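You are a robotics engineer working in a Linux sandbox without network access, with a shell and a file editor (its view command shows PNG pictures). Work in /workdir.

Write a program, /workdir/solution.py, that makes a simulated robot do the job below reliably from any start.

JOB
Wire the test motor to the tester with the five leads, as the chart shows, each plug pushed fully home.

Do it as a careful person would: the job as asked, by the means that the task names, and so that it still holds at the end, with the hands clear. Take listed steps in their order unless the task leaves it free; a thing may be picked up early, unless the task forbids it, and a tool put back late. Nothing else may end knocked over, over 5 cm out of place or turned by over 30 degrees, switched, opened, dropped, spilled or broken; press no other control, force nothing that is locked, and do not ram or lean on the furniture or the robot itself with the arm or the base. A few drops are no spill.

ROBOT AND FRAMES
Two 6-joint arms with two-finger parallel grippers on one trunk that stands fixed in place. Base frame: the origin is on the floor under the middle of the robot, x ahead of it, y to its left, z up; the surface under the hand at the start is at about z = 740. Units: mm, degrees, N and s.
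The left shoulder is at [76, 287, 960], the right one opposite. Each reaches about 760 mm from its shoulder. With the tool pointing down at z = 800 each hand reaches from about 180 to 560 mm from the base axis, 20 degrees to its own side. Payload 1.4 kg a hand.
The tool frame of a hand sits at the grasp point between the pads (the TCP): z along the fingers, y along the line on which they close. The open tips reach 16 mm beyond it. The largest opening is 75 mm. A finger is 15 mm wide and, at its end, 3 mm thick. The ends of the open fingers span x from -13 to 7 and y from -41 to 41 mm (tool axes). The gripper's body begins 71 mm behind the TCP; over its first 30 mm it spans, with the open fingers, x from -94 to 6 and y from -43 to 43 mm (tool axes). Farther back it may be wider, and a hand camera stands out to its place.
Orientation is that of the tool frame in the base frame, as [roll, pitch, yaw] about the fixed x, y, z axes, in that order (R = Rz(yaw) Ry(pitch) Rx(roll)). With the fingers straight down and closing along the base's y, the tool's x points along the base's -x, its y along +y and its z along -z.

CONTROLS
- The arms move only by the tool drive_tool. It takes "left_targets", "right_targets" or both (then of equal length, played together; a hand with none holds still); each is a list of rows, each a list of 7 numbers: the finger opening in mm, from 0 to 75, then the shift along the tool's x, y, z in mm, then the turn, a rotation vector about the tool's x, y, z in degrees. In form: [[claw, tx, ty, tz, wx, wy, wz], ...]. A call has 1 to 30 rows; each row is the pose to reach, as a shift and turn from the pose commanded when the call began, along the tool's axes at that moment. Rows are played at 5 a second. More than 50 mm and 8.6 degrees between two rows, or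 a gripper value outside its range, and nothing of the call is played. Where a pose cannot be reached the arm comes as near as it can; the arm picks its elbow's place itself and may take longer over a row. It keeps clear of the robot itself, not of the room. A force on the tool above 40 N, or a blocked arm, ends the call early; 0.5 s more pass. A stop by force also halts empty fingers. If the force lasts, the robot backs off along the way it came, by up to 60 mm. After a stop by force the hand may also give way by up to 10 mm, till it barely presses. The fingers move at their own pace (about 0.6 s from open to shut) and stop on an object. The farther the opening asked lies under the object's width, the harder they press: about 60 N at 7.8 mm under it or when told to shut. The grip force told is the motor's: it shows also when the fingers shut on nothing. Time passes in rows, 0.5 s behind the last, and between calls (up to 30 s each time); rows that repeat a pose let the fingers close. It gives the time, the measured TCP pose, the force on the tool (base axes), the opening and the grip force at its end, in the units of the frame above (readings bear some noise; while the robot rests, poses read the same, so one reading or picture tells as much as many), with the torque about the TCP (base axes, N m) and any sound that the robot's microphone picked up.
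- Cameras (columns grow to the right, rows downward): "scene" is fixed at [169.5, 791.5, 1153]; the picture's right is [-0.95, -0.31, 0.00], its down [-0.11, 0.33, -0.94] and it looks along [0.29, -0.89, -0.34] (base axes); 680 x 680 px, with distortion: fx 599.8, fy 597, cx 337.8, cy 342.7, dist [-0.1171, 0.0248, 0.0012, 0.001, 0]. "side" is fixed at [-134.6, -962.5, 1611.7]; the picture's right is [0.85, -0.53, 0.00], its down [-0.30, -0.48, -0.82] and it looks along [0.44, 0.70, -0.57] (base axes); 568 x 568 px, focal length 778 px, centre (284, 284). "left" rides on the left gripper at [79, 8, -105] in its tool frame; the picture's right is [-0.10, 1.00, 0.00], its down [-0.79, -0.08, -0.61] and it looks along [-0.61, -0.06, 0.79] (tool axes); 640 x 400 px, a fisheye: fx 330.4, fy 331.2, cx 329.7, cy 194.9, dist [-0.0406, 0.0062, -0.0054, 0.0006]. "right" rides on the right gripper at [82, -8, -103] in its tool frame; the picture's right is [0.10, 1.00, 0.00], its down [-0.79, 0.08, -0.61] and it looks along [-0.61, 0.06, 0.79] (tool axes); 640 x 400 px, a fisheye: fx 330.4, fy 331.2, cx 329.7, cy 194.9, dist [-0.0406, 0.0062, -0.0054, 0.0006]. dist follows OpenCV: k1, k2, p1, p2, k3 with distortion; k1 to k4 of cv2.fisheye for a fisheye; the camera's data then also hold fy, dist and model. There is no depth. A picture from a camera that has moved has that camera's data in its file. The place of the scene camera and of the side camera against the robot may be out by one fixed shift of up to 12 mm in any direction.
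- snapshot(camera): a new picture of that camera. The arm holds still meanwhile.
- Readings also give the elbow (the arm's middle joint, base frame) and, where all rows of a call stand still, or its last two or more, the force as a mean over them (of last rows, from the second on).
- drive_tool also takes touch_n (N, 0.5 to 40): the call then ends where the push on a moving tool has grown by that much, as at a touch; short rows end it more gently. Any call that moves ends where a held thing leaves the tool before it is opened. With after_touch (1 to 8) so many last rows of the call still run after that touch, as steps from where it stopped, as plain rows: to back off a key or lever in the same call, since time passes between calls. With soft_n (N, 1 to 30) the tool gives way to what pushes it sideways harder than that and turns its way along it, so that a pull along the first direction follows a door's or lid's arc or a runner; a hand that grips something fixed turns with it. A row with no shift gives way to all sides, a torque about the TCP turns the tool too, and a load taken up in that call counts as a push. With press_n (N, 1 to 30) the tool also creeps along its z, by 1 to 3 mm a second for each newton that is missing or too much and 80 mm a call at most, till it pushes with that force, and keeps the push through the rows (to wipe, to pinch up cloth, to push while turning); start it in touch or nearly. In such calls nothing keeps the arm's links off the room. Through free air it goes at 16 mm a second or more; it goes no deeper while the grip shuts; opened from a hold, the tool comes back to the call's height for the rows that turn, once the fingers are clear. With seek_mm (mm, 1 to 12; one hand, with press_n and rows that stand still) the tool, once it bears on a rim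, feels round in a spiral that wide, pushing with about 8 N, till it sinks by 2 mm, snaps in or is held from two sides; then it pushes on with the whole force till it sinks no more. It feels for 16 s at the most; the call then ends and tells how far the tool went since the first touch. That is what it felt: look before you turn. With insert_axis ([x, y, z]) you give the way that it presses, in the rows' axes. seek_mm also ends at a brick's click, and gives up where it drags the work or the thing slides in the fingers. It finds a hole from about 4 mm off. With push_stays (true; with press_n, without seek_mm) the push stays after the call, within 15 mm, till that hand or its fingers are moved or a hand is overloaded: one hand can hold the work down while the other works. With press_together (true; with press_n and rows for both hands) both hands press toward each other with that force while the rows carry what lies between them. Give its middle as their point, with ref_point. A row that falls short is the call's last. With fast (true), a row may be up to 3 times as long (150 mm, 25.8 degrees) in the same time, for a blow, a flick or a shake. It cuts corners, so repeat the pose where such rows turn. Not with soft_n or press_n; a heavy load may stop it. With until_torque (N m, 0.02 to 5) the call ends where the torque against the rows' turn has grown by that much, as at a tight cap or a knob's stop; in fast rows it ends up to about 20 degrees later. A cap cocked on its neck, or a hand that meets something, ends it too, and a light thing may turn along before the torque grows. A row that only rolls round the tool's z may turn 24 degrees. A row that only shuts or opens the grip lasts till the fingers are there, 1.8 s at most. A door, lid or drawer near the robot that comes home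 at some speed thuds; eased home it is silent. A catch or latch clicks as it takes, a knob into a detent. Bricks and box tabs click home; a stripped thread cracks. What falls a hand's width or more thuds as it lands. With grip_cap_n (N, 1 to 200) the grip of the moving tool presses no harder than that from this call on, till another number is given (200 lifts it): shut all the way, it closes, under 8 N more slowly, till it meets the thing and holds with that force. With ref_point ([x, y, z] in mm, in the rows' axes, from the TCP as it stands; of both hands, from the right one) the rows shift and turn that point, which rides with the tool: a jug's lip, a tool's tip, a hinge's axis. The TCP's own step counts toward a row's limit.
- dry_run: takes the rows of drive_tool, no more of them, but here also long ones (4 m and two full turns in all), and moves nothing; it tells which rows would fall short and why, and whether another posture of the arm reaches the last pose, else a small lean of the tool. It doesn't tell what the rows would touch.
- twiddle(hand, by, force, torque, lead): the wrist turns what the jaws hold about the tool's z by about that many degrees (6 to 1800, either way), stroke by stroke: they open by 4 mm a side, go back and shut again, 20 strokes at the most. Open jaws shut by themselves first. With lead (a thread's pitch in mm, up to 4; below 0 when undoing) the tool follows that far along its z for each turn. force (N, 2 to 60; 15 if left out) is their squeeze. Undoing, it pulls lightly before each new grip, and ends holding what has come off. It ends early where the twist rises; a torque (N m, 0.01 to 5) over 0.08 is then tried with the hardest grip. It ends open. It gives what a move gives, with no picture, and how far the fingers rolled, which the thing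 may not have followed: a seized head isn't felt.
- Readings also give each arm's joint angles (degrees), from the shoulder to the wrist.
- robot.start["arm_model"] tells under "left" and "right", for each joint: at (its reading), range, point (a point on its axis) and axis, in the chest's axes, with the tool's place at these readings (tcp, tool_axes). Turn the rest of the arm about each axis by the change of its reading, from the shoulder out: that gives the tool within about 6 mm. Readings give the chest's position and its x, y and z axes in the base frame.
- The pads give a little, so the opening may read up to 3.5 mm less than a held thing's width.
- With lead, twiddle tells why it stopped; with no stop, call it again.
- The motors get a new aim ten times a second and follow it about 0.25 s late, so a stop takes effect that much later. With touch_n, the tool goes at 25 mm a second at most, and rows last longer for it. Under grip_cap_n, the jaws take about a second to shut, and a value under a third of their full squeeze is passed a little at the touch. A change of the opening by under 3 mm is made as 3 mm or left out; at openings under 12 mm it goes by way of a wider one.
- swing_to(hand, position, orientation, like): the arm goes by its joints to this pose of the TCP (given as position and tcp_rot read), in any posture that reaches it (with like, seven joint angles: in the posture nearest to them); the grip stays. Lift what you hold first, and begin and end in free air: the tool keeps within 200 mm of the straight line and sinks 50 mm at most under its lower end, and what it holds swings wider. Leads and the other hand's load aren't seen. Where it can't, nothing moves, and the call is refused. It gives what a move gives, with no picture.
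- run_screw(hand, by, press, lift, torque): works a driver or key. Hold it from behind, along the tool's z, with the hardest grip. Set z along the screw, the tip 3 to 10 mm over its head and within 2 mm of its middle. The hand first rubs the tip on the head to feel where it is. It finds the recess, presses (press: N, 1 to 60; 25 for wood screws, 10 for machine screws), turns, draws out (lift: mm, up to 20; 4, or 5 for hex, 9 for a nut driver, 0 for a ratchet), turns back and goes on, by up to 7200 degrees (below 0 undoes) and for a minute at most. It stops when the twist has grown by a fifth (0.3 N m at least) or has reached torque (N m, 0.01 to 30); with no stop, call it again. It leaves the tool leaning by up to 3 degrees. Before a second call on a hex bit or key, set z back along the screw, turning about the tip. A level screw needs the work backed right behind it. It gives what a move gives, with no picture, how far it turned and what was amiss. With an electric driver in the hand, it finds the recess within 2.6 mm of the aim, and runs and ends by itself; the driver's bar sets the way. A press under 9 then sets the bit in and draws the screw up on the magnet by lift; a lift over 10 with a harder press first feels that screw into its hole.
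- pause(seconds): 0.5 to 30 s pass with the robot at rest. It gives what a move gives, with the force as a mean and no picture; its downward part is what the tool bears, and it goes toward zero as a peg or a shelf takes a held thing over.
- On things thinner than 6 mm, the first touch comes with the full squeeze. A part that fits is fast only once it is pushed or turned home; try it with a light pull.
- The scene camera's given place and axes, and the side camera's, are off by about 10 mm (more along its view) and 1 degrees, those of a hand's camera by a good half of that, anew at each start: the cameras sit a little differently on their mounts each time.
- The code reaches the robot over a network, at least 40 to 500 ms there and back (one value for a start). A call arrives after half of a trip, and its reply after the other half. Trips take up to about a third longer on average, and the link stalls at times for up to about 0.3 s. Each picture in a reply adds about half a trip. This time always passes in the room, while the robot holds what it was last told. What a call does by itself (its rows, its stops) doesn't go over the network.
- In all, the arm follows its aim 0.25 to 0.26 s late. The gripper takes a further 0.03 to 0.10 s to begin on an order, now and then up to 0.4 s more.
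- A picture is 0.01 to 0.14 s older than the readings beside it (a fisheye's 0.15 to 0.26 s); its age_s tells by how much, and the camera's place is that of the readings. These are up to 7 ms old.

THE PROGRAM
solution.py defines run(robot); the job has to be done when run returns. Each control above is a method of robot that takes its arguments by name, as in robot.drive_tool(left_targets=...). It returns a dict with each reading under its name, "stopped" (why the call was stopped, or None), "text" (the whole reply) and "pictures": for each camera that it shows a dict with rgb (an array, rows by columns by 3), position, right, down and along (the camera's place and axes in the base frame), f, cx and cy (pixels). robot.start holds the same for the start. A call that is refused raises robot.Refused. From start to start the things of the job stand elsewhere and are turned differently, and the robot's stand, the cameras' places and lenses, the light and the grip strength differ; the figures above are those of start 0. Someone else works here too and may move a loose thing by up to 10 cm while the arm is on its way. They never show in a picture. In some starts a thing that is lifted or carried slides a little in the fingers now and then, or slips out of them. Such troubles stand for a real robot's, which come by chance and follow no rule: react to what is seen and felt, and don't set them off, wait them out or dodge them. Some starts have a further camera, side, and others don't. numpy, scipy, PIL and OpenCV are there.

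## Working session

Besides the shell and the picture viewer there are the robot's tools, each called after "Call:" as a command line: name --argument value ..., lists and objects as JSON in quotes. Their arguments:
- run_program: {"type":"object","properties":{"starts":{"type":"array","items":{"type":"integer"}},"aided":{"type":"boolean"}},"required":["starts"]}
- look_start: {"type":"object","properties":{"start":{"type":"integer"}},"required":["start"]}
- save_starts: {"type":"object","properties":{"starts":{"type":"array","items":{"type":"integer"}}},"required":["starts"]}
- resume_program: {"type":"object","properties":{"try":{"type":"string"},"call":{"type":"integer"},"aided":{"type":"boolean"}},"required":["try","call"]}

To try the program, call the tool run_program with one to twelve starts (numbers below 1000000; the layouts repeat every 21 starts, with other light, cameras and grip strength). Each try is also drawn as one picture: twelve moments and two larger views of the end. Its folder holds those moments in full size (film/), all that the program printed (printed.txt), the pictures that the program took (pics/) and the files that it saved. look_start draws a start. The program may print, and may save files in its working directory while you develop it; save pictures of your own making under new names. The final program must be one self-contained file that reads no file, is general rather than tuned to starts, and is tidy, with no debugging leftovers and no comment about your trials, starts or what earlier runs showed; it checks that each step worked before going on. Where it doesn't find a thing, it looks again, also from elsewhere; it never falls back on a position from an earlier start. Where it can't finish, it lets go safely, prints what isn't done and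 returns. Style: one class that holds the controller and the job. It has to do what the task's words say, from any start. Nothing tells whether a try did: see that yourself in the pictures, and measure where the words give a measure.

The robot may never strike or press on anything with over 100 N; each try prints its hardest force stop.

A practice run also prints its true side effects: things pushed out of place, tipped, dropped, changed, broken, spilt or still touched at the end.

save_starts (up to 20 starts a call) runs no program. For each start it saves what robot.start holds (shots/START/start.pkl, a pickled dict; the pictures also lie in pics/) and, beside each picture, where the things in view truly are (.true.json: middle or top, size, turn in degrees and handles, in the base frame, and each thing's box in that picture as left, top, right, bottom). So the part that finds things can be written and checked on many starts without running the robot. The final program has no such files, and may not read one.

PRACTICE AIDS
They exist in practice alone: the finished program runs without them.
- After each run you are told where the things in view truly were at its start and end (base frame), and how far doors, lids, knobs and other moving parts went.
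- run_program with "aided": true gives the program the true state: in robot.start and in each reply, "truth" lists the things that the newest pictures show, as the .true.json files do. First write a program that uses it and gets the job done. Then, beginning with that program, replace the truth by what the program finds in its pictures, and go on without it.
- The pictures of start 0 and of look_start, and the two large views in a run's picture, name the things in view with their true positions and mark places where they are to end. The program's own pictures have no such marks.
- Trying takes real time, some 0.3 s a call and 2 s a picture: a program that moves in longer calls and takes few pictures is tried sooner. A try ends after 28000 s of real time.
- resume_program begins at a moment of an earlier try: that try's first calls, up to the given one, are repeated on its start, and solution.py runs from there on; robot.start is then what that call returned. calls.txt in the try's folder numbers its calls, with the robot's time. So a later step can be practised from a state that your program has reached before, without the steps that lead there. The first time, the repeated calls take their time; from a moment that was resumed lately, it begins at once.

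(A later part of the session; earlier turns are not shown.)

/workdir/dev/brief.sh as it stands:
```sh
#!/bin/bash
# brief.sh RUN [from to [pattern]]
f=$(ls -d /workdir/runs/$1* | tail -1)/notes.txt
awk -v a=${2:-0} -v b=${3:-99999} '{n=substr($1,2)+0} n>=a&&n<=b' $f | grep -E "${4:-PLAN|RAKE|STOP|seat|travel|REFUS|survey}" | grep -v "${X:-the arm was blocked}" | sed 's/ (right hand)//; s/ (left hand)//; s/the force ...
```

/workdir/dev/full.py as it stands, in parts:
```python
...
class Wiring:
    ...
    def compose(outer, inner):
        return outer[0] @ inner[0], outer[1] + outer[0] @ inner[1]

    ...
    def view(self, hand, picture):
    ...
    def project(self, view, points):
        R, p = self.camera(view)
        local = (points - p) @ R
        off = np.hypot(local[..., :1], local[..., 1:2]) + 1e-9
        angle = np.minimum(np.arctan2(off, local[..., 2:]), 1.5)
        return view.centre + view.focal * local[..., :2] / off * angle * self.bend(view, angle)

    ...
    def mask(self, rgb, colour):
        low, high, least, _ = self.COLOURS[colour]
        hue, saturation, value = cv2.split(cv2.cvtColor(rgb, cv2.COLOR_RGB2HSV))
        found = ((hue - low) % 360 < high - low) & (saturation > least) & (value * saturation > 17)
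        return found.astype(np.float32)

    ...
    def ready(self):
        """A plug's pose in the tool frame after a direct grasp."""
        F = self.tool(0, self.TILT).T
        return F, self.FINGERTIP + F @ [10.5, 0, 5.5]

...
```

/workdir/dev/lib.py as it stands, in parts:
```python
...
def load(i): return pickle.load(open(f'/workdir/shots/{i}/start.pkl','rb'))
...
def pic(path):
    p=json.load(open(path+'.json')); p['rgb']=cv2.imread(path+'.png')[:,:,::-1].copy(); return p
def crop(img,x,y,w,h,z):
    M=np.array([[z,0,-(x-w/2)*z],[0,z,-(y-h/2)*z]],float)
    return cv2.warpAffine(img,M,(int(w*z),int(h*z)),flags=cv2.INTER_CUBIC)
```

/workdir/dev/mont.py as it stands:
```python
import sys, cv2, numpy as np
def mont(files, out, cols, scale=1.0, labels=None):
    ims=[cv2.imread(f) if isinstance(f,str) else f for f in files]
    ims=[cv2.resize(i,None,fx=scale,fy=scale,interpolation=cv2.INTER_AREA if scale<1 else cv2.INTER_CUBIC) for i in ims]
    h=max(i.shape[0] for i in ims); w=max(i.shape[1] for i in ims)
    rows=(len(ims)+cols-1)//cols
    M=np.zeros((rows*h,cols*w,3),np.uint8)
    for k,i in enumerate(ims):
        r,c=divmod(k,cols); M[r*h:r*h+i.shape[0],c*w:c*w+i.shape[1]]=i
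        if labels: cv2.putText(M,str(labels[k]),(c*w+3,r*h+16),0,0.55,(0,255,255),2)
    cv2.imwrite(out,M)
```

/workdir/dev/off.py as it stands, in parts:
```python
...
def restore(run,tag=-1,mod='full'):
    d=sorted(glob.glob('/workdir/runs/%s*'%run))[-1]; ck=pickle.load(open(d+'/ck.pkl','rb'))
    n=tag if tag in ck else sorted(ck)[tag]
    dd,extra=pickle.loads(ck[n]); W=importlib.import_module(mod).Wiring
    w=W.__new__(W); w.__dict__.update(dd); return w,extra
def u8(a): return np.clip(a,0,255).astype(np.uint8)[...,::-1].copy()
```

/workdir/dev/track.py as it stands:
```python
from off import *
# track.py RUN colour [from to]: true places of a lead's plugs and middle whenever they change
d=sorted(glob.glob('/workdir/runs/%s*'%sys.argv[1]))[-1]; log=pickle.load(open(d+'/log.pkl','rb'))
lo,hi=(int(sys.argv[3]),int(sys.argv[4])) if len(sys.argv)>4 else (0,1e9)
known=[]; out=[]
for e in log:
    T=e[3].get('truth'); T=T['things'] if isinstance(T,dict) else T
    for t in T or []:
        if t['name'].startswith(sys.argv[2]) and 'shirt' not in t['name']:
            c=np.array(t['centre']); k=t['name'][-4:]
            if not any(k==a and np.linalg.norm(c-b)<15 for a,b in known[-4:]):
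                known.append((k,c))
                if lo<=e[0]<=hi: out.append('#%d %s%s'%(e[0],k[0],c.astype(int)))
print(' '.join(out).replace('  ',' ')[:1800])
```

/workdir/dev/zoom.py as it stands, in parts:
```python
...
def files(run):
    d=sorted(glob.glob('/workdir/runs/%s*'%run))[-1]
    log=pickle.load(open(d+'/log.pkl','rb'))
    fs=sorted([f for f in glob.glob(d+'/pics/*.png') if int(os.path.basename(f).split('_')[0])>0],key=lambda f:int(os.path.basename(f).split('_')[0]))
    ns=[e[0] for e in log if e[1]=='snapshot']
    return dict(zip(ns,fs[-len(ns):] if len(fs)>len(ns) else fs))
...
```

```bash
cd /workdir/dev; W=170 ./brief.sh 031_start31 121 166 '.' | head -40; cat zoom.py; ls ../runs/031_start31/pics | wc -l; ls ../runs/031_start31/film
```

```text
#121 scan 2 brown 2.56 (431 275 746 y84 p-0.1) T(440 285 747 t90) red 2.63 (344 274 746 y83 p-0.1) T(352 280 746 t90) red 2.39 (282 -265 746 y-96 p0.1) T(300 -265 746 t90
#121 PLAN yellow (tester 4) right {0 41 0 0 -8.7 0 23 3.7 22} None False
#125 spot 0.69 0.74 42 (387 117 747 y100 p0.5) T(396 127 747 t90) 0
#131 down -7.5 [-0.5 0.2 -1.2 0.1 0.1 0.1] [-1.4 -0.8 3.3]
#137 down -4.5 [ 0.1 0.3 2. 0. -0. -0.1] [-1.5 -2 4.2]
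#138 gap 11.6 [8. 0. 4.] [ 0. -0.7]
#140 held 0.63 0.64 [11.3 0.5 4.1] [ 2.4 -0. ]
#143 sight 8 False tip [-22.2 5.5 9.7] bias [ 0.2 -1.2 -0.2 -0.2 -0. 0. ] (418 -57 794 y0 p0.4) T(430 -51 794 t89)
#145 sight 9 True tip [-3.4 0.2 1.4] bias [ 0.1 -0.2 0.1 -0.1 -0.1 0.1] (437 -62 786 y-1 p-0) T(449 -55 786 t89)
#146 press (6 3.5) tip [ 0.7 -2.1 -2.9] 
#147 press (12 8) tip [ 2.7 -3.5 -4.3] 
#150 sight 9 True tip [-3.2 -0.5 -2.4] bias [-0.2 -0.2 0.3 -0.1 -0.1 0.1] (437 -63 783 y-1 p0.1) T(449 -56 783 t93)
#152 sight 9 True tip [-0.3 -1.5 -1. ] bias [ 0.9 -0.4 0.3 -0. -0.2 0.4] (440 -64 784 y-1 p0.1) T(450 -57 785 t93)
#154 sight 9 True tip [-5. 1.2 0.6] bias [ 0.8 -0.3 0.2 -0.1 -0.1 0.2] (435 -61 786 y-1 p-0.2) T(446 -55 786 t92)
#156 sight 9 True tip [-4.7 0.5 -1. ] bias [-0.6 -0.2 0.3 -0.1 -0.1 0.1] (435 -61 784 y-1 p-0) T(447 -55 785 t93)
#157 press (6 3.5) tip [ 5.3 0.3 -0.9] 
#158 press (12 8) tip [12.6 -1.2 0.6] 
#159 press ((18.572681027195305) 24) tip [17.9 0.3 0.2] SNAP
#162 seat (tester 4) yellow 20 9 0.72 0 (456 -62 785 y-1 p0) T(469 -55 785 t90)
#162 MARK right
#166 scan 2 brown 2.49 (430 275 746 y83 p-0.2) T(439 285 747 t90) red 2.64 (344 273 746 y83 p-0.1) T(352 280 746 t90) red 2.42 (283 -268 746 y-98 p0.2) T(300 -265 747 t90
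#166 PLAN green (motor 4) right {0 41 0 0 -8.7 0 23 1.3 20.7} None False
from off import *
import os
# zoom.py RUN cols zoom w h cx cy n...   (crop of the picture turned upright; n = my call number)
def files(run):
    d=sorted(glob.glob('/workdir/runs/%s*'%run))[-1]
    log=pickle.load(open(d+'/log.pkl','rb'))
    fs=sorted([f for f in glob.glob(d+'/pics/*.png') if int(os.path.basename(f).split('_')[0])>0],key=lambda f:int(os.path.basename(f).split('_')[0]))
    ns=[e[0] for e in log if e[1]=='snapshot']
    return dict(zip(ns,fs[-len(ns):] if len(fs)>len(ns) else fs))
if __name__=='__main__':
    F=files(sys.argv[1]); cols=int(sys.argv[2]); z=float(sys.argv[3]); W,H,cx,cy=map(int,sys.argv[4:8]); ims=[]; L=[]
    for n in sys.argv[8:]:
        n=str(min(F,key=lambda k:abs(k-int(n)))); f=F[int(n)]; im=cv2.imread(f)[::-1,::-1]
        off=(-8 if 'left' in f else 28)
        im=(255*(im/255.)**.75).astype(np.uint8); ims.append(crop(im,cx+off,cy,W,H,z)); L.append('#'+n+os.path.basename(f)[3:-4])
    mont(ims,'/workdir/view/a.png',cols,1,L)
492
00_0s.png
01_56s.png
02_95s.png
03_153s.png
04_221s.png
05_346s.png
06_482s.png
07_704s.png
08_827s.png
09_1022s.png
10_1196s.png
11_1439s.png
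```

```bash
cd /workdir/dev; python3 zoom.py 031_start31 3 0.8 640 400 320 200 119 121 125 140 143 164 166 205 213
```

```text
(no output)
```

View /workdir/view/a.png

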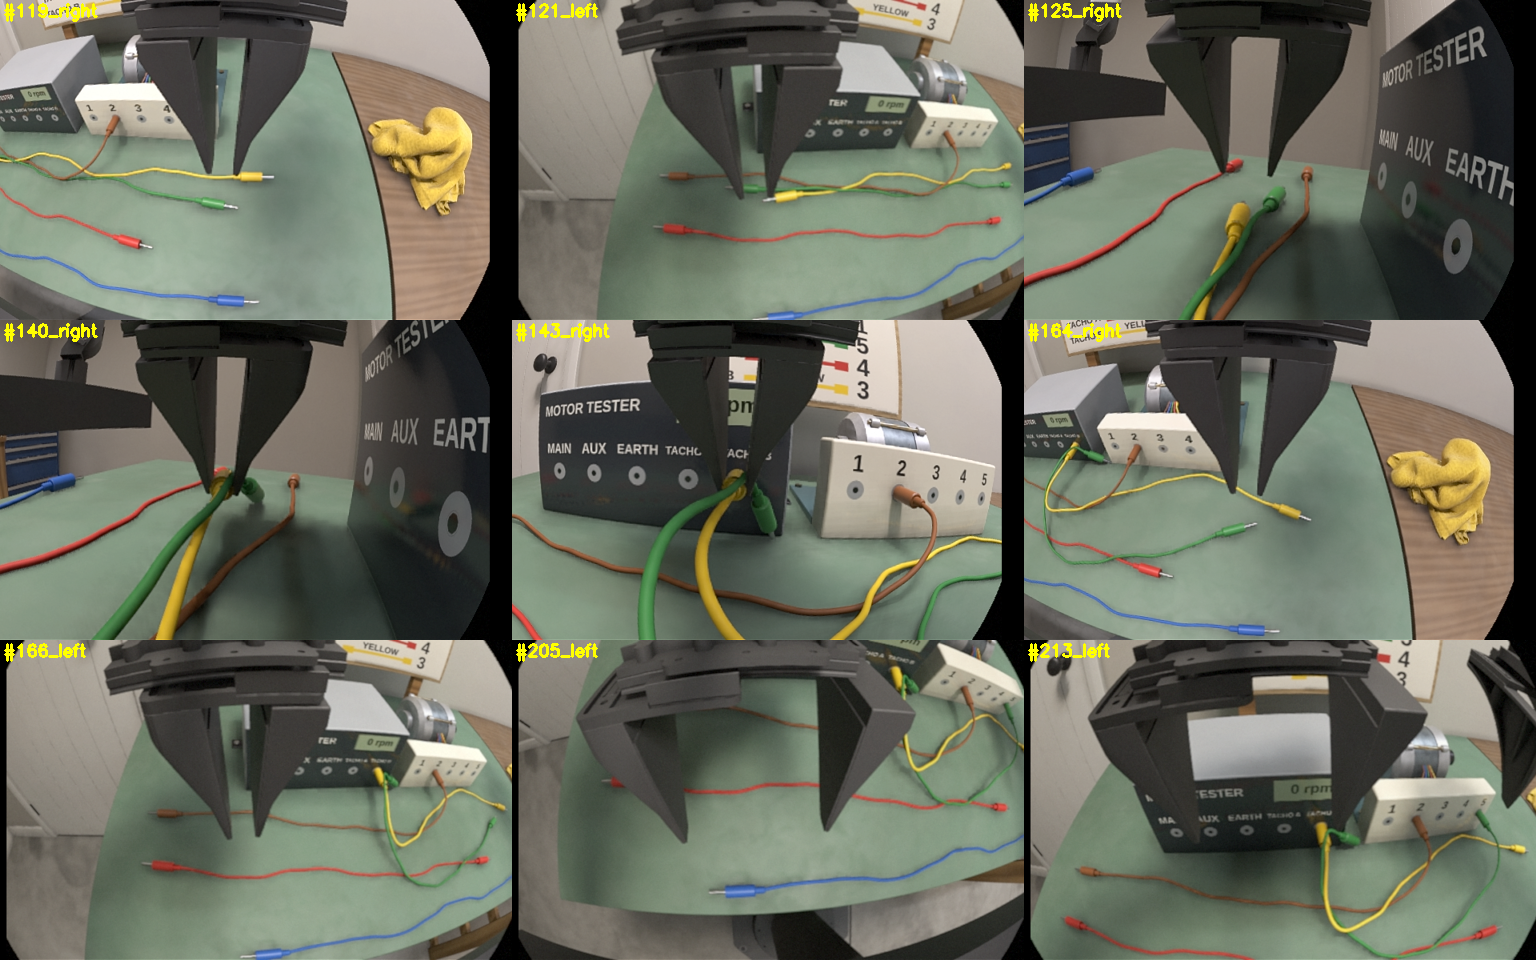

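```bash
cd /workdir/dev; python3 zoom.py 031_start31 3 2 250 220 290 270 125 140 143; cat off.py | head -60; cat rerun.py
```

```text
import sys,importlib; sys.path.insert(0,'/workdir/dev')
from lib import *
from mont import mont
from types import SimpleNamespace
np.set_printoptions(precision=2,suppress=True,linewidth=170)
def mk(start,mod='core'):
    W=importlib.import_module(mod).Wiring
    return W(SimpleNamespace(start=start))
def spy(w):
    """record the outline of the last fit"""
    f=w.fit; w.drawn=[]
    def g(view,outline,sigma,reaches,*a,**k):
        x,found=f(view,outline,sigma,reaches,*a,**k)[:2]
        w.drawn.append((w.project(view,outline(x)[0](x)),found)); return x,found
    w.fit=g
def draw(view,items,z=4,box=None,size=(110,110)):
    if box is None:
        c=np.vstack([i[0] for i in items]); c=(c.min(0)+c.max(0))/2
    else: c=np.array(box,float)
    im=crop((255*(np.clip(view.rgb,0,255)/255)**.8).astype(np.uint8)[:,:,::-1].copy(),c[0],c[1],size[0],size[1],z)
    for px,fd in items:
        for q,f in zip(px,fd):
            u=(q-c+np.array(size)/2)*z
            cv2.circle(im,(int(u[0]*16),int(u[1]*16)),20,(255,255,255) if f else (255,0,255),-1,cv2.LINE_AA,4)
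    return im[::-1,::-1].copy()
def replay(run,mod='core'):
    """yields (w, call number, picture file, view) for each snapshot of a run"""
    import os
    d=sorted(glob.glob('/workdir/runs/%s*'%run))[-1]; s=int(d.split('start')[-1].split('_')[0])
    log=pickle.load(open(d+'/log.pkl','rb'))
    start=load(s); w=mk(start,mod)
    fs=sorted([f[:-4] for f in glob.glob(d+'/pics/*.png') if int(os.path.basename(f).split('_')[0])>0],key=lambda f:int(os.path.basename(f).split('_')[0]))
    return w,start,log,fs
def views(run,mod='core'):
    """w, list of (call, view, picture, file) with offsets zero"""
    w,start,log,fs=replay(run,mod)
    for h in w.HANDS:
        v=w.view(h,start['pictures'][h]); w.balance(v); w.calibrate_mount(v)
    out=[]; fs=list(fs)
    for e in log:
        n,name,k,r=e[:4]
        if name=='snapshot':
            f=fs.pop(0); p=pic(f)
            if k['camera'] in w.HANDS: v=w.view(k['camera'],p); v.state=w.state; v.truth=r.get('truth'); v.n=n; v.file=f; out.append(v)
        elif 'left_position' in r: w.state=r
    return w,out
def restore(run,tag=-1,mod='full'):
    d=sorted(glob.glob('/workdir/runs/%s*'%run))[-1]; ck=pickle.load(open(d+'/ck.pkl','rb'))
    n=tag if tag in ck else sorted(ck)[tag]
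    dd,extra=pickle.loads(ck[n]); W=importlib.import_module(mod).Wiring
    w=W.__new__(W); w.__dict__.update(dd); return w,extra
def u8(a): return np.clip(a,0,255).astype(np.uint8)[...,::-1].copy()
"""Replay a run's own solution.py offline against its log; stop before call N+1 and hand back the stack's locals."""
from off import *
from zoom import files
import os, types, copy
class Halt(BaseException): pass
def rerun(run,N,src=None,hook=None):
    d=sorted(glob.glob('/workdir/runs/%s*'%run))[-1]; s=int(d.split('start')[-1].split('_')[0])
    log={e[0]:e for e in pickle.load(open(d+'/log.pkl','rb'))}; F=files(run)
    m=types.ModuleType('sol'); exec(compile(open(src or d+'/solution.py').read(),'sol','exec'),m.__dict__)
    ck=pickle.load(open(d+'/ck.pkl','rb')); n0=max(n for n in ck if n<=N)
    m.Wiring.note=lambda *a,**k:None
    class R:
        Refused=ZeroDivisionError; n=n0
        def __getattr__(s,name):
            def call(**k):
                if s.n==N:
                    f=sys._getframe(); st=[]
                    while f: st.append((f.f_code.co_name,dict(f.f_locals))); f=f.f_back
                    e=Halt(); e.stack=st; raise e
                s.n+=1; e=log[s.n]; assert e[1]==name,(s.n,e[1],name)
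                r=dict(e[3])
                if 'refused' in r: raise ZeroDivisionError
                if name=='snapshot': r['pictures']={k['camera']:pic(F[s.n][:-4])}
                return r
            return call
    dd,extra=pickle.loads(ck[n0]); w=m.Wiring.__new__(m.Wiring); w.__dict__.update(dd); w.robot=R()
    if hook: hook(w)
    try: w.wire(**extra)
    except Halt as e: return w,e.stack,d
def checkpoint(run,N):
    w,stack,d=rerun(run,N)
    extra={}
    for name,l in stack:
        for k in ('task','offset','hand','colour','key','held'):
            if k in l and k not in extra: extra[k]=l[k]
    dd={k:v for k,v in w.__dict__.items() if k not in('robot',) and not callable(v)}
    dd['state']={k:v for k,v in dd['state'].items() if k!='pictures'}
    os.makedirs('/workdir/cks',exist_ok=True); pickle.dump((dd,extra),open('/workdir/cks/%s_%d.pkl'%(run,N),'wb'))
    return w,extra
if __name__=='__main__':
    for n in sys.argv[2:]:
        w,extra=checkpoint(sys.argv[1],int(n)); print(n,list(extra),w.tip(extra['task']) if 'task' in extra else '')
```

View /workdir/view/a.png

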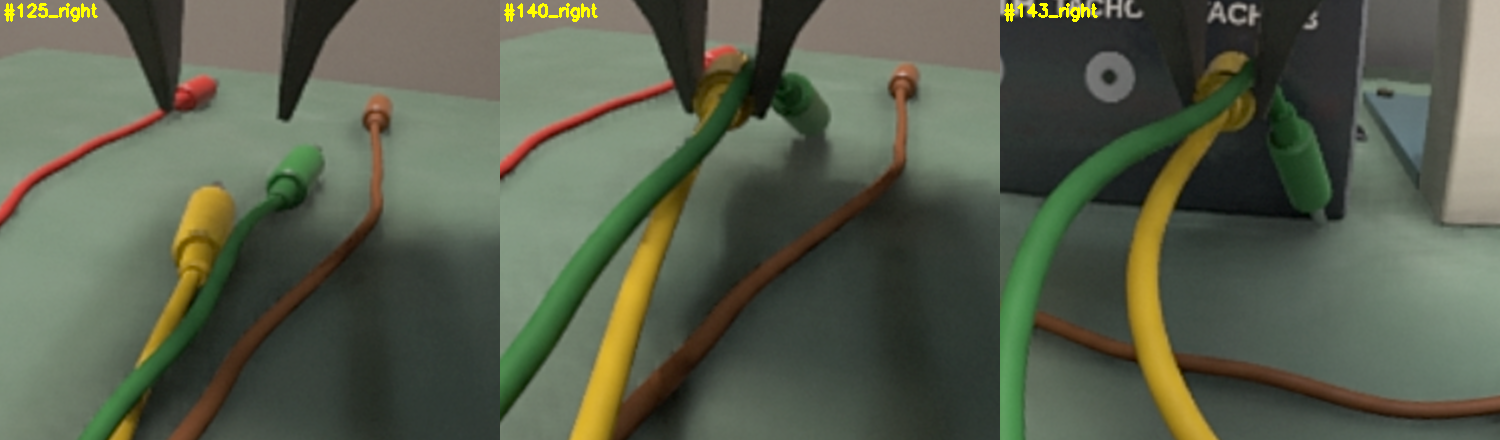

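```bash
cd /workdir/dev; W=150 ./brief.sh 031_start32 0 9999 'PLAN|STOP|seat|spot|gap' | awk '/PLAN/{p=($0~/tester 0/)} p' | head -70 | cut -c1-120
```

```text
#307 PLAN brown (tester 0) left {180 41 0 0 0 0 23 3.3 21.7} (([346.1 147. 746.5]) (90.99036518659106)) False
#311 spot 0.67 0.88 35 (394 142 745 y102 p-0.7) T(396 160 747 t90) 0
#317 gap 11.7 [2.7 0. 4.6] [180. -0.1]
#328 PLAN brown (tester 0) left {180 15 0 0 0 0 23 0 13.6} (([326.1 121.4 746.5]) (112.85721156347151)) False
#332 spot 0.65 0.82 61 (348 148 743 y112 p0.5) T(348 161 746 t90) 0
#337 gap 11.7 [2.8 0. 6.4] [180. -26.1]
#376 PLAN brown (tester 0) left {180 15 0 0 0 0 23 0.4 20.5} (([346.1 125.5 746.5]) (105.06030498618783)) False
#380 spot 0.66 0.85 60 (328 123 744 y134 p0.5) T(328 134 747 t90) 0
#385 gap 11.5 [1.4 0. 6. ] [180. -26.]
#400 PLAN brown (tester 0) left {180 15 0 0 8 0 23 3.2 9.5} (([306.1 130.4 746.5]) (123.21274361635201)) False
#404 spot 0.66 0.82 53 (348 127 743 y122 p0.4) T(347 140 746 t90) 0
#408 gap 11.5 [7.3 0. 8.9] [180. -25.7]
#419 PLAN brown (tester 0) left {180 15 0 0 0 0 23 0 35.1} (([286.1 74.9 746.5]) (132.69839201273936)) False
#423 spot 0.65 0.90 56 (308 133 744 y133 p0.4) T(307 143 747 t90) 0
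#432 gap 11.5 [-0.3 0. 5.4] [180. -25.6]
#443 PLAN brown (tester 0) right {0 15 0 0 0 0 23 0 17.4} (([286.1 49.3 746.5]) (126.20026695624821)) False
#448 spot 0.71 0.88 51 (277 80 746 y158 p-0.3) T(286 85 746 t90) 0
#453 gap 11.5 [1.7 0. 6. ] [ 0. 25.9]
#465 PLAN brown (tester 0) right {0 15 0 0 0 0 23 0.8 10.3} (([286.1 22.3 746.5]) (129.92925038994946)) False
#470 spot 0.71 0.90 71 (281 52 747 y161 p-0.3) T(291 58 747 t90) 0
#475 gap 11.5 [0.7 0. 5.6] [ 0. 25.9]
#736 PLAN brown (tester 0) right {0 15 0 0 8 0 23 2.8 16.9} (([286.1 83.6 746.5]) (128.57291287565414)) False
#741 spot 0.63 0.80 66 (284 25 746 y160 p-0.1) T(294 30 747 t90) 0
#746 gap 11.5 [-5.4 0. 2.6] [ 0. 25.9]
#758 PLAN brown (tester 0) right {-24 41 0 0 -8.7 0 30 7.4 7} None False
#762 spot 0.55 0.64 53 (285 88 747 y136 p0.7) T(293 92 747 t90) 0
#768 gap 11.5 [8.4 0. 3.9] [ 0. -0.5]
#870 PLAN brown (tester 0) right {0 41 0 0 -8.7 0 23 2.1 20.9} None False
#874 spot 0.68 0.82 42 (290 107 747 y69 p1.6) T(298 112 747 t90) 0
#879 gap 11.5 [9.5 0. 4.7] [ 0. -0.3]
#907 seat (tester 0) brown 20 5 0.73 6.6 (405 64 785 y-1 p0) T(413 75 785 t90)
#917 seat (tester 0) brown 20 5 0.74 0.9 (411 64 785 y-1 p0) T(419 75 785 t90)
#920 seat (motor 4) green 20 5 0.73 0.1 (401 -388 785 y-1 p0) T(419 -377 785 t90)
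#923 seat (motor 3) red 20 5 0.75 0.2 (402 -343 785 y-1 p0) T(419 -332 785 t90)
#926 seat (motor 2) yellow 20 5 0.77 -0.1 (403 -298 785 y-1 p0) T(419 -287 785 t90)
#929 seat (motor 1) brown 20 5 0.73 0.3 (404 -253 785 y-1 p0) T(419 -242 785 t90)
#932 seat (motor 0) blue 20 5 0.74 0 (405 -208 785 y-1 p0) T(418 -197 785 t90)
#936 seat (tester 4) yellow 20 5 0.76 0.4 (407 -116 785 y-1 p0) T(419 -105 785 t90)
#939 seat (tester 3) red 20 5 0.75 0.1 (409 -71 785 y-1 p0) T(419 -60 785 t90)
#942 seat (tester 2) green 20 5 0.72 0.6 (409 -26 785 y-1 p0) T(419 -15 785 t90)
#946 seat (tester 1) blue 20 5 0.74 0.5 (410 19 785 y-1 p0) T(419 30 785 t90)
#949 seat (tester 0) brown 20 5 0.74 0.9 (411 64 785 y-1 p0) T(419 75 785 t90)
#959 seat (tester 0) brown 20 5 0.73 1 (411 64 785 y-1 p0) T(419 75 785 t90)
```

```bash
cd /workdir/dev; python3 zoom.py 031_start32 3 0.8 640 400 320 200 307 328 376 400 419 443; python3 track.py 031_start32 brown 300 480 | cut -c1-900
```

```text
#318 p[396 159 775] #319 l[350 -84 757] #319 p[352 163 777] #319 p[ 419 -242 785] #320 p[346 162 748] #339 p[327 133 771] #340 l[350 -92 751] #340 p[326 134 748] #340 p[ 419 -242 785] #387 p[348 139 777] #388 p[345 141 748] #389 l[354 -94 751] #410 l[339 -88 757] #410 p[307 140 780] #410 p[ 419 -242 785] #411 p[303 143 749] #434 p[289 86 779] #435 l[ 344 -100 751] #435 p[282 91 748] #435 p[ 419 -242 785] #455 p[291 63 782] #456 p[292 57 750] #457 l[ 351 -112 751] #477 p[294 34 779] #477 p[ 419 -242 785] #478 p[294 28 751]
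```

View /workdir/view/a.png

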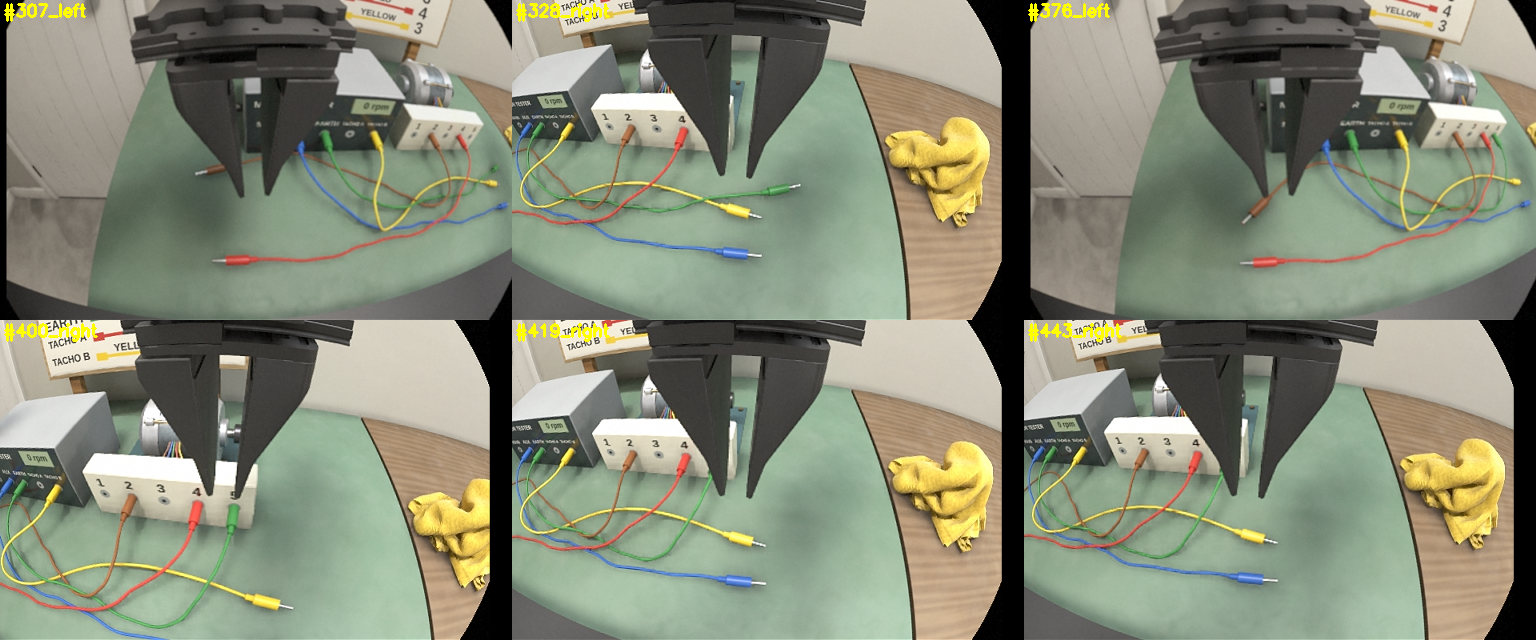

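```bash
cd /workdir/dev; cat > t42.py <<'E'
from off import *
for d in sorted(glob.glob('/workdir/runs/%s*'%sys.argv[1])):
    log=pickle.load(open(d+'/log.pkl','rb')); last={}
    for e in log:
        T=e[3].get('truth'); T=T['things'] if isinstance(T,dict) else T
        for t in T or []:
            if t['name'].endswith('plug') and abs(t['centre'][2]-785)<1.5: last[t['name'],t['centre'][1]//45]=t['centre'][0]
    print(d[-11:],sorted(last.values())[-11:])
E
python3 t42.py 031 | head -4; for r in 44:1 41:0; do echo == $r; W=150 ./brief.sh 031_start${r%:*} 0 9999 'PLAN|STOP|seat|spot|gap|held' | awk -v k="tester ${r#*:}" '/PLAN/{p=($0~k)} p' | head -24 | cut -c1-110; done
```

```text
031_start29 [512.0, 519.0, 519.0, 519.0, 519.0, 519.0, 519.0, 519.0, 519.0, 519.0, 519.0]
031_start30 [497.0, 519.0, 519.0, 519.0, 519.0, 519.0, 519.0, 519.0, 519.0, 519.0, 519.0]
031_start31 [469.0, 469.0, 469.0, 469.0, 469.0, 469.0, 469.0, 469.0, 469.0]
031_start32 [418.0, 419.0, 419.0, 419.0, 419.0, 419.0, 419.0, 419.0, 419.0, 419.0]
== 44:1
#40 PLAN blue (tester 1) left {-90 -33 0 0 0 1 44 19.5 1.3} (([245.1 4. 746.5]) (94.14603566947906)) False
#44 spot 0.73 0.92 97 (182 104 748 y94 p-0.2) T(179 103 746 t90) 0
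#48 gap 28.9 [16.7 0. 7.7] [180. 57.6]
#517 PLAN blue (tester 1) left {205 15 0 0 -8 0 30.4 18 15.2} (([345.1 87.1 746.5]) (16.600028235019387)) Fals
#521 spot 0.68 0.68 33 (295 -53 751 y15 p-6.1) T(288 -54 748 t81) -6
#526 gap 11.5 [-6.8 0. 4.8] [180. -28.]
#539 PLAN blue (tester 1) left {0 41 0 0 -8.7 0 23 1.3 15} None False
#543 spot 0.67 0.71 39 (343 92 748 y38 p0.8) T(343 89 746 t90) 0
#554 gap 11.5 [9.7 0. 4.8] [ 0. -0.1]
#556 held 0.57 0.58 [13.9 1.9 5.9] [0.8 0.7]
#574 held felt [4.6 2.3 8.3] [0.8 0.7]
#584 seat (tester 1) blue 20 5 0.75 0.7 (421 38 785 y1 p0) T(419 30 785 t90)
#588 seat (motor 4) green 20 5 0.72 0.2 (428 -370 785 y1 p0) T(419 -377 785 t90)
#591 seat (motor 3) red 20 5 0.73 0.1 (427 -325 785 y1 p0) T(419 -332 785 t90)
#594 seat (motor 2) yellow 20 5 0.78 0.8 (426 -280 785 y1 p0) T(418 -287 785 t90)
#597 seat (motor 1) brown 20 5 0.70 0.9 (425 -235 785 y1 p0) T(419 -242 785 t90)
#606 seat (motor 1) brown 20 5 0.69 0.7 (425 -235 785 y1 p0) T(419 -242 785 t90)
#609 seat (motor 0) blue 20 5 0.73 -0.1 (425 -190 785 y1 p0) T(419 -197 785 t90)
#613 seat (tester 4) yellow 20 5 0.77 0.6 (423 -97 785 y1 p0) T(419 -105 785 t90)
#616 seat (tester 3) red 20 5 0.76 0.5 (422 -52 785 y1 p0) T(419 -60 785 t90)
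#620 seat (tester 2) green 20 5 0.74 0.8 (421 -7 785 y1 p0) T(419 -15 785 t90)
#630 seat (tester 2) green 20 5 0.73 0.5 (422 -7 785 y1 p0) T(419 -15 785 t90)
#633 seat (tester 1) blue 20 5 0.76 0.8 (420 38 785 y1 p0) T(419 30 785 t90)
#643 seat (tester 1) blue 20 5 0.73 0.9 (420 38 785 y1 p0) T(419 30 785 t90)
== 41:0
#460 PLAN brown (tester 0) left {205 41 0 0 8 0 30.4 38.6 5.6} (([442. 203.4 746.5]) (86.54929046213987)) Fals
#464 spot 0.69 0.82 38 (494 143 745 y115 p-0.7) T(492 134 747 t90) 0
#479 STOP left row 3: force at 45 N 
#484 PLAN brown (tester 0) left {205 41 0 0 8 0 30.4 47.1 4.2} (([442. 205.1 746.5]) (85.48743963898684)) Fals
#488 spot 0.66 0.86 37 (494 143 744 y116 p-0.3) T(491 134 746 t90) 0
#495 PLAN brown (tester 0) left {205 41 0 0 0 0 30.4 53.6 4.1} (([442. 207.1 746.5]) (87.86640371337582)) Fals
#499 spot 0.66 0.88 35 (494 146 744 y119 p-0.3) T(491 137 747 t90) 0
#506 PLAN brown (tester 0) left {-105 46 0 0 0 1 44 55.3 10} (([442. 204.8 746.5]) (87.25389385986387)) False
#510 spot 0.71 0.97 58 (493 148 745 y123 p0.5) T(491 137 746 t90) 0
#518 gap 29.7 [-1.9 0. 3.1] [180. 9.]
#520 STOP left row 12: the held thing left the tool
#533 PLAN brown (tester 0) left {-24 41 0 0 -8.7 0 30 8.3 22.1} None False
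#537 spot 0.69 0.88 17 (419 213 746 y98 p0.2) T(423 202 746 t90) 0
#541 gap 11.7 [9.7 0. 4.7] [ 0. -0.2]
#543 held 0.64 0.64 [12.2 -0.4 4.6] [-1.4 -0.1]
#556 seat (tester 0) brown 20 5 0.74 0.3 (516 189 785 y2 p0) T(519 175 785 t90)
#560 seat (motor 4) green 20 5 0.72 -0.3 (531 -263 785 y2 p0) T(519 -277 785 t90)
#563 seat (motor 3) red 20 5 0.77 -0.3 (530 -218 785 y2 p0) T(519 -232 785 t90)
#566 seat (motor 2) yellow 20 5 0.76 0.1 (528 -173 785 y2 p0) T(519 -187 785 t90)
#569 seat (motor 1) brown 20 5 0.72 -0.1 (526 -128 785 y2 p0) T(519 -142 785 t90)
#572 seat (motor 0) blue 20 5 0.73 -0.5 (525 -83 785 y2 p0) T(519 -97 785 t90)
#575 seat (tester 4) yellow 20 5 0.77 0 (522 9 785 y2 p0) T(519 -5 785 t90)
#579 seat (tester 3) red 20 5 0.75 0.2 (520 54 785 y2 p0) T(519 40 785 t90)
#582 seat (tester 2) green 20 5 0.73 0.2 (519 99 785 y2 p0) T(519 85 785 t90)
```

```bash
cd /workdir/dev; cat > t43.py <<'E'
from off import *
from zoom import files
import re, full
res=[]
for d in sorted(sum((glob.glob('/workdir/runs/%s*'%a) for a in sys.argv[1:]),[])):
    run=d.split('/')[-1]
    try: w,_=restore(run,0 if 0 else -1)
    except Exception as e: continue
    log={e[0]:e for e in pickle.load(open(d+'/log.pkl','rb'))}; F=files(run); L=open(d+'/notes.txt').read().split('\n')
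    for a,b in zip(L,L[1:]):
        if ' PLAN ' in a: colour=a.split()[2]
        if ' gap ' in a and ' held ' in b:
            n=int(b.split()[0][1:]); h=log[n][2]['camera']; w.state=log[n-1][3]; v=w.view(h,pic(F[n][:-4]))
            R,p=w.compose(v.tool,w.ready())
            circle=np.array([[0,np.cos(t),np.sin(t)] for t in np.radians(range(0,360,20))])
            pts=np.vstack([circle*r+[s,0,0] for s,r in ((-8,6.5),(-15,6.5),(-27,4))])@R.T+p
            m=np.zeros(v.grey.shape,np.uint8); cv2.fillConvexPoly(m,cv2.convexHull(w.project(v,pts).round().astype(np.int32)),1)
            sh={c:cv2.morphologyEx(w.mask(v.rgb,c),cv2.MORPH_OPEN,np.ones((5,5)))[m>0].mean() for c in w.COLOURS if c!=colour}
            c=max(sh,key=sh.get); cen=w.project(v,p-15*R[:,0])
            res.append((sh[c],c,colour,run[:3]+run[9:],n,crop(u8(255*(np.clip(v.rgb,0,255)/255)**.75),cen[0],cen[1]-15,130,130,1.4)[::-1,::-1].copy()))
res.sort(key=lambda r:-r[0]); print(len(res),[round(float(r[0]),2) for r in res[:40]])
mont([r[5] for r in res[:24]],'/workdir/view/a.png',8,1,['%.2f%s %s#%d'%(r[0],r[1][:2],r[3],r[4]) for r in res[:24]])
E
python3 t43.py 028 029 031
```

```text
Traceback (most recent call last):
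  File "/workdir/dev/t43.py", line 13, in <module>
    n=int(b.split()[0][1:]); h=log[n][2]['camera']; w.state=log[n-1][3]; v=w.view(h,pic(F[n][:-4]))
                               ~~~~~~~~~^^^^^^^^^^
KeyError: 'camera'
```

View /workdir/view/a.png

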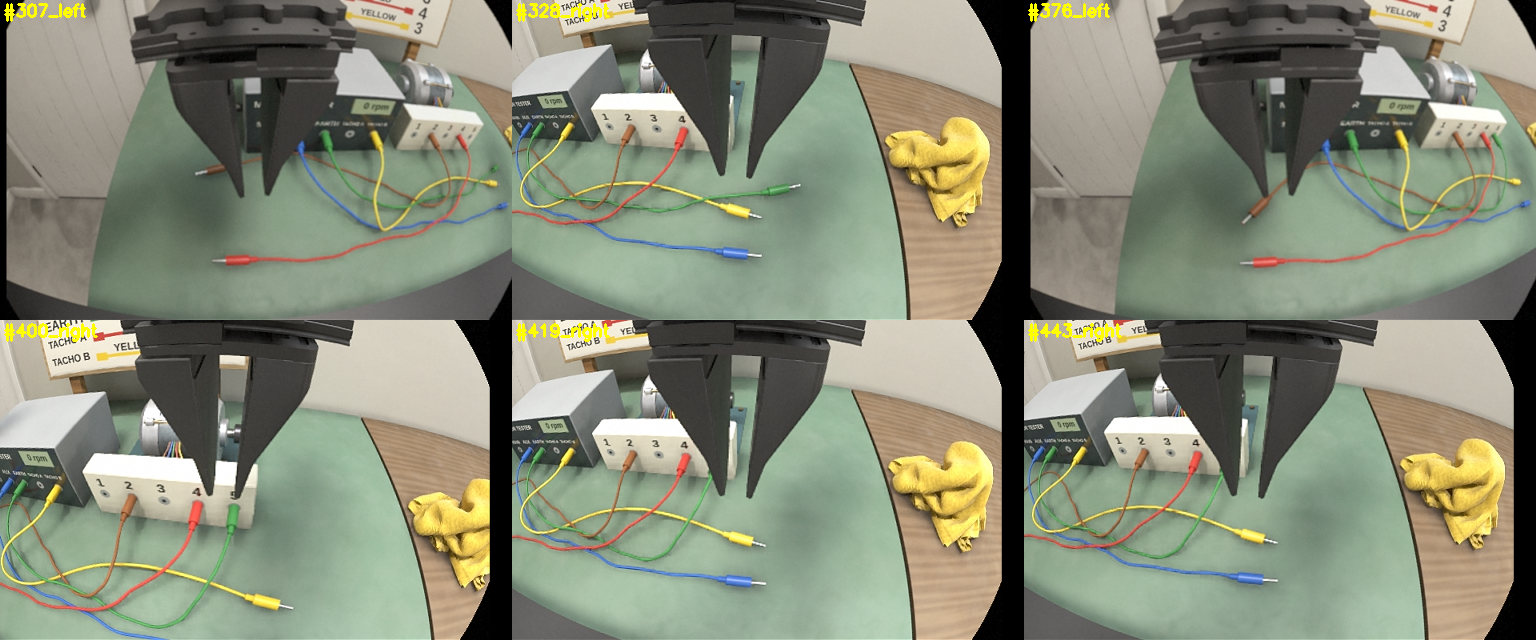

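```bash
cd /workdir/dev; sed -i "s/if ' gap ' in a and ' held ' in b:/if ' gap ' in a and ' held ' in b and 'STOP' not in b:/" t43.py; python3 t43.py 028 029 031
```

```text
270 [0.31, 0.24, 0.19, 0.1, 0.09, 0.09, 0.08, 0.07, 0.06, 0.05, 0.05, 0.05, 0.04, 0.04, 0.04, 0.04, 0.03, 0.03, 0.03, 0.03, 0.03, 0.03, 0.03, 0.03, 0.03, 0.03, 0.03, 0.02, 0.02, 0.02, 0.02, 0.02, 0.02, 0.02, 0.02, 0.02, 0.01, 0.01, 0.01, 0.01]
```

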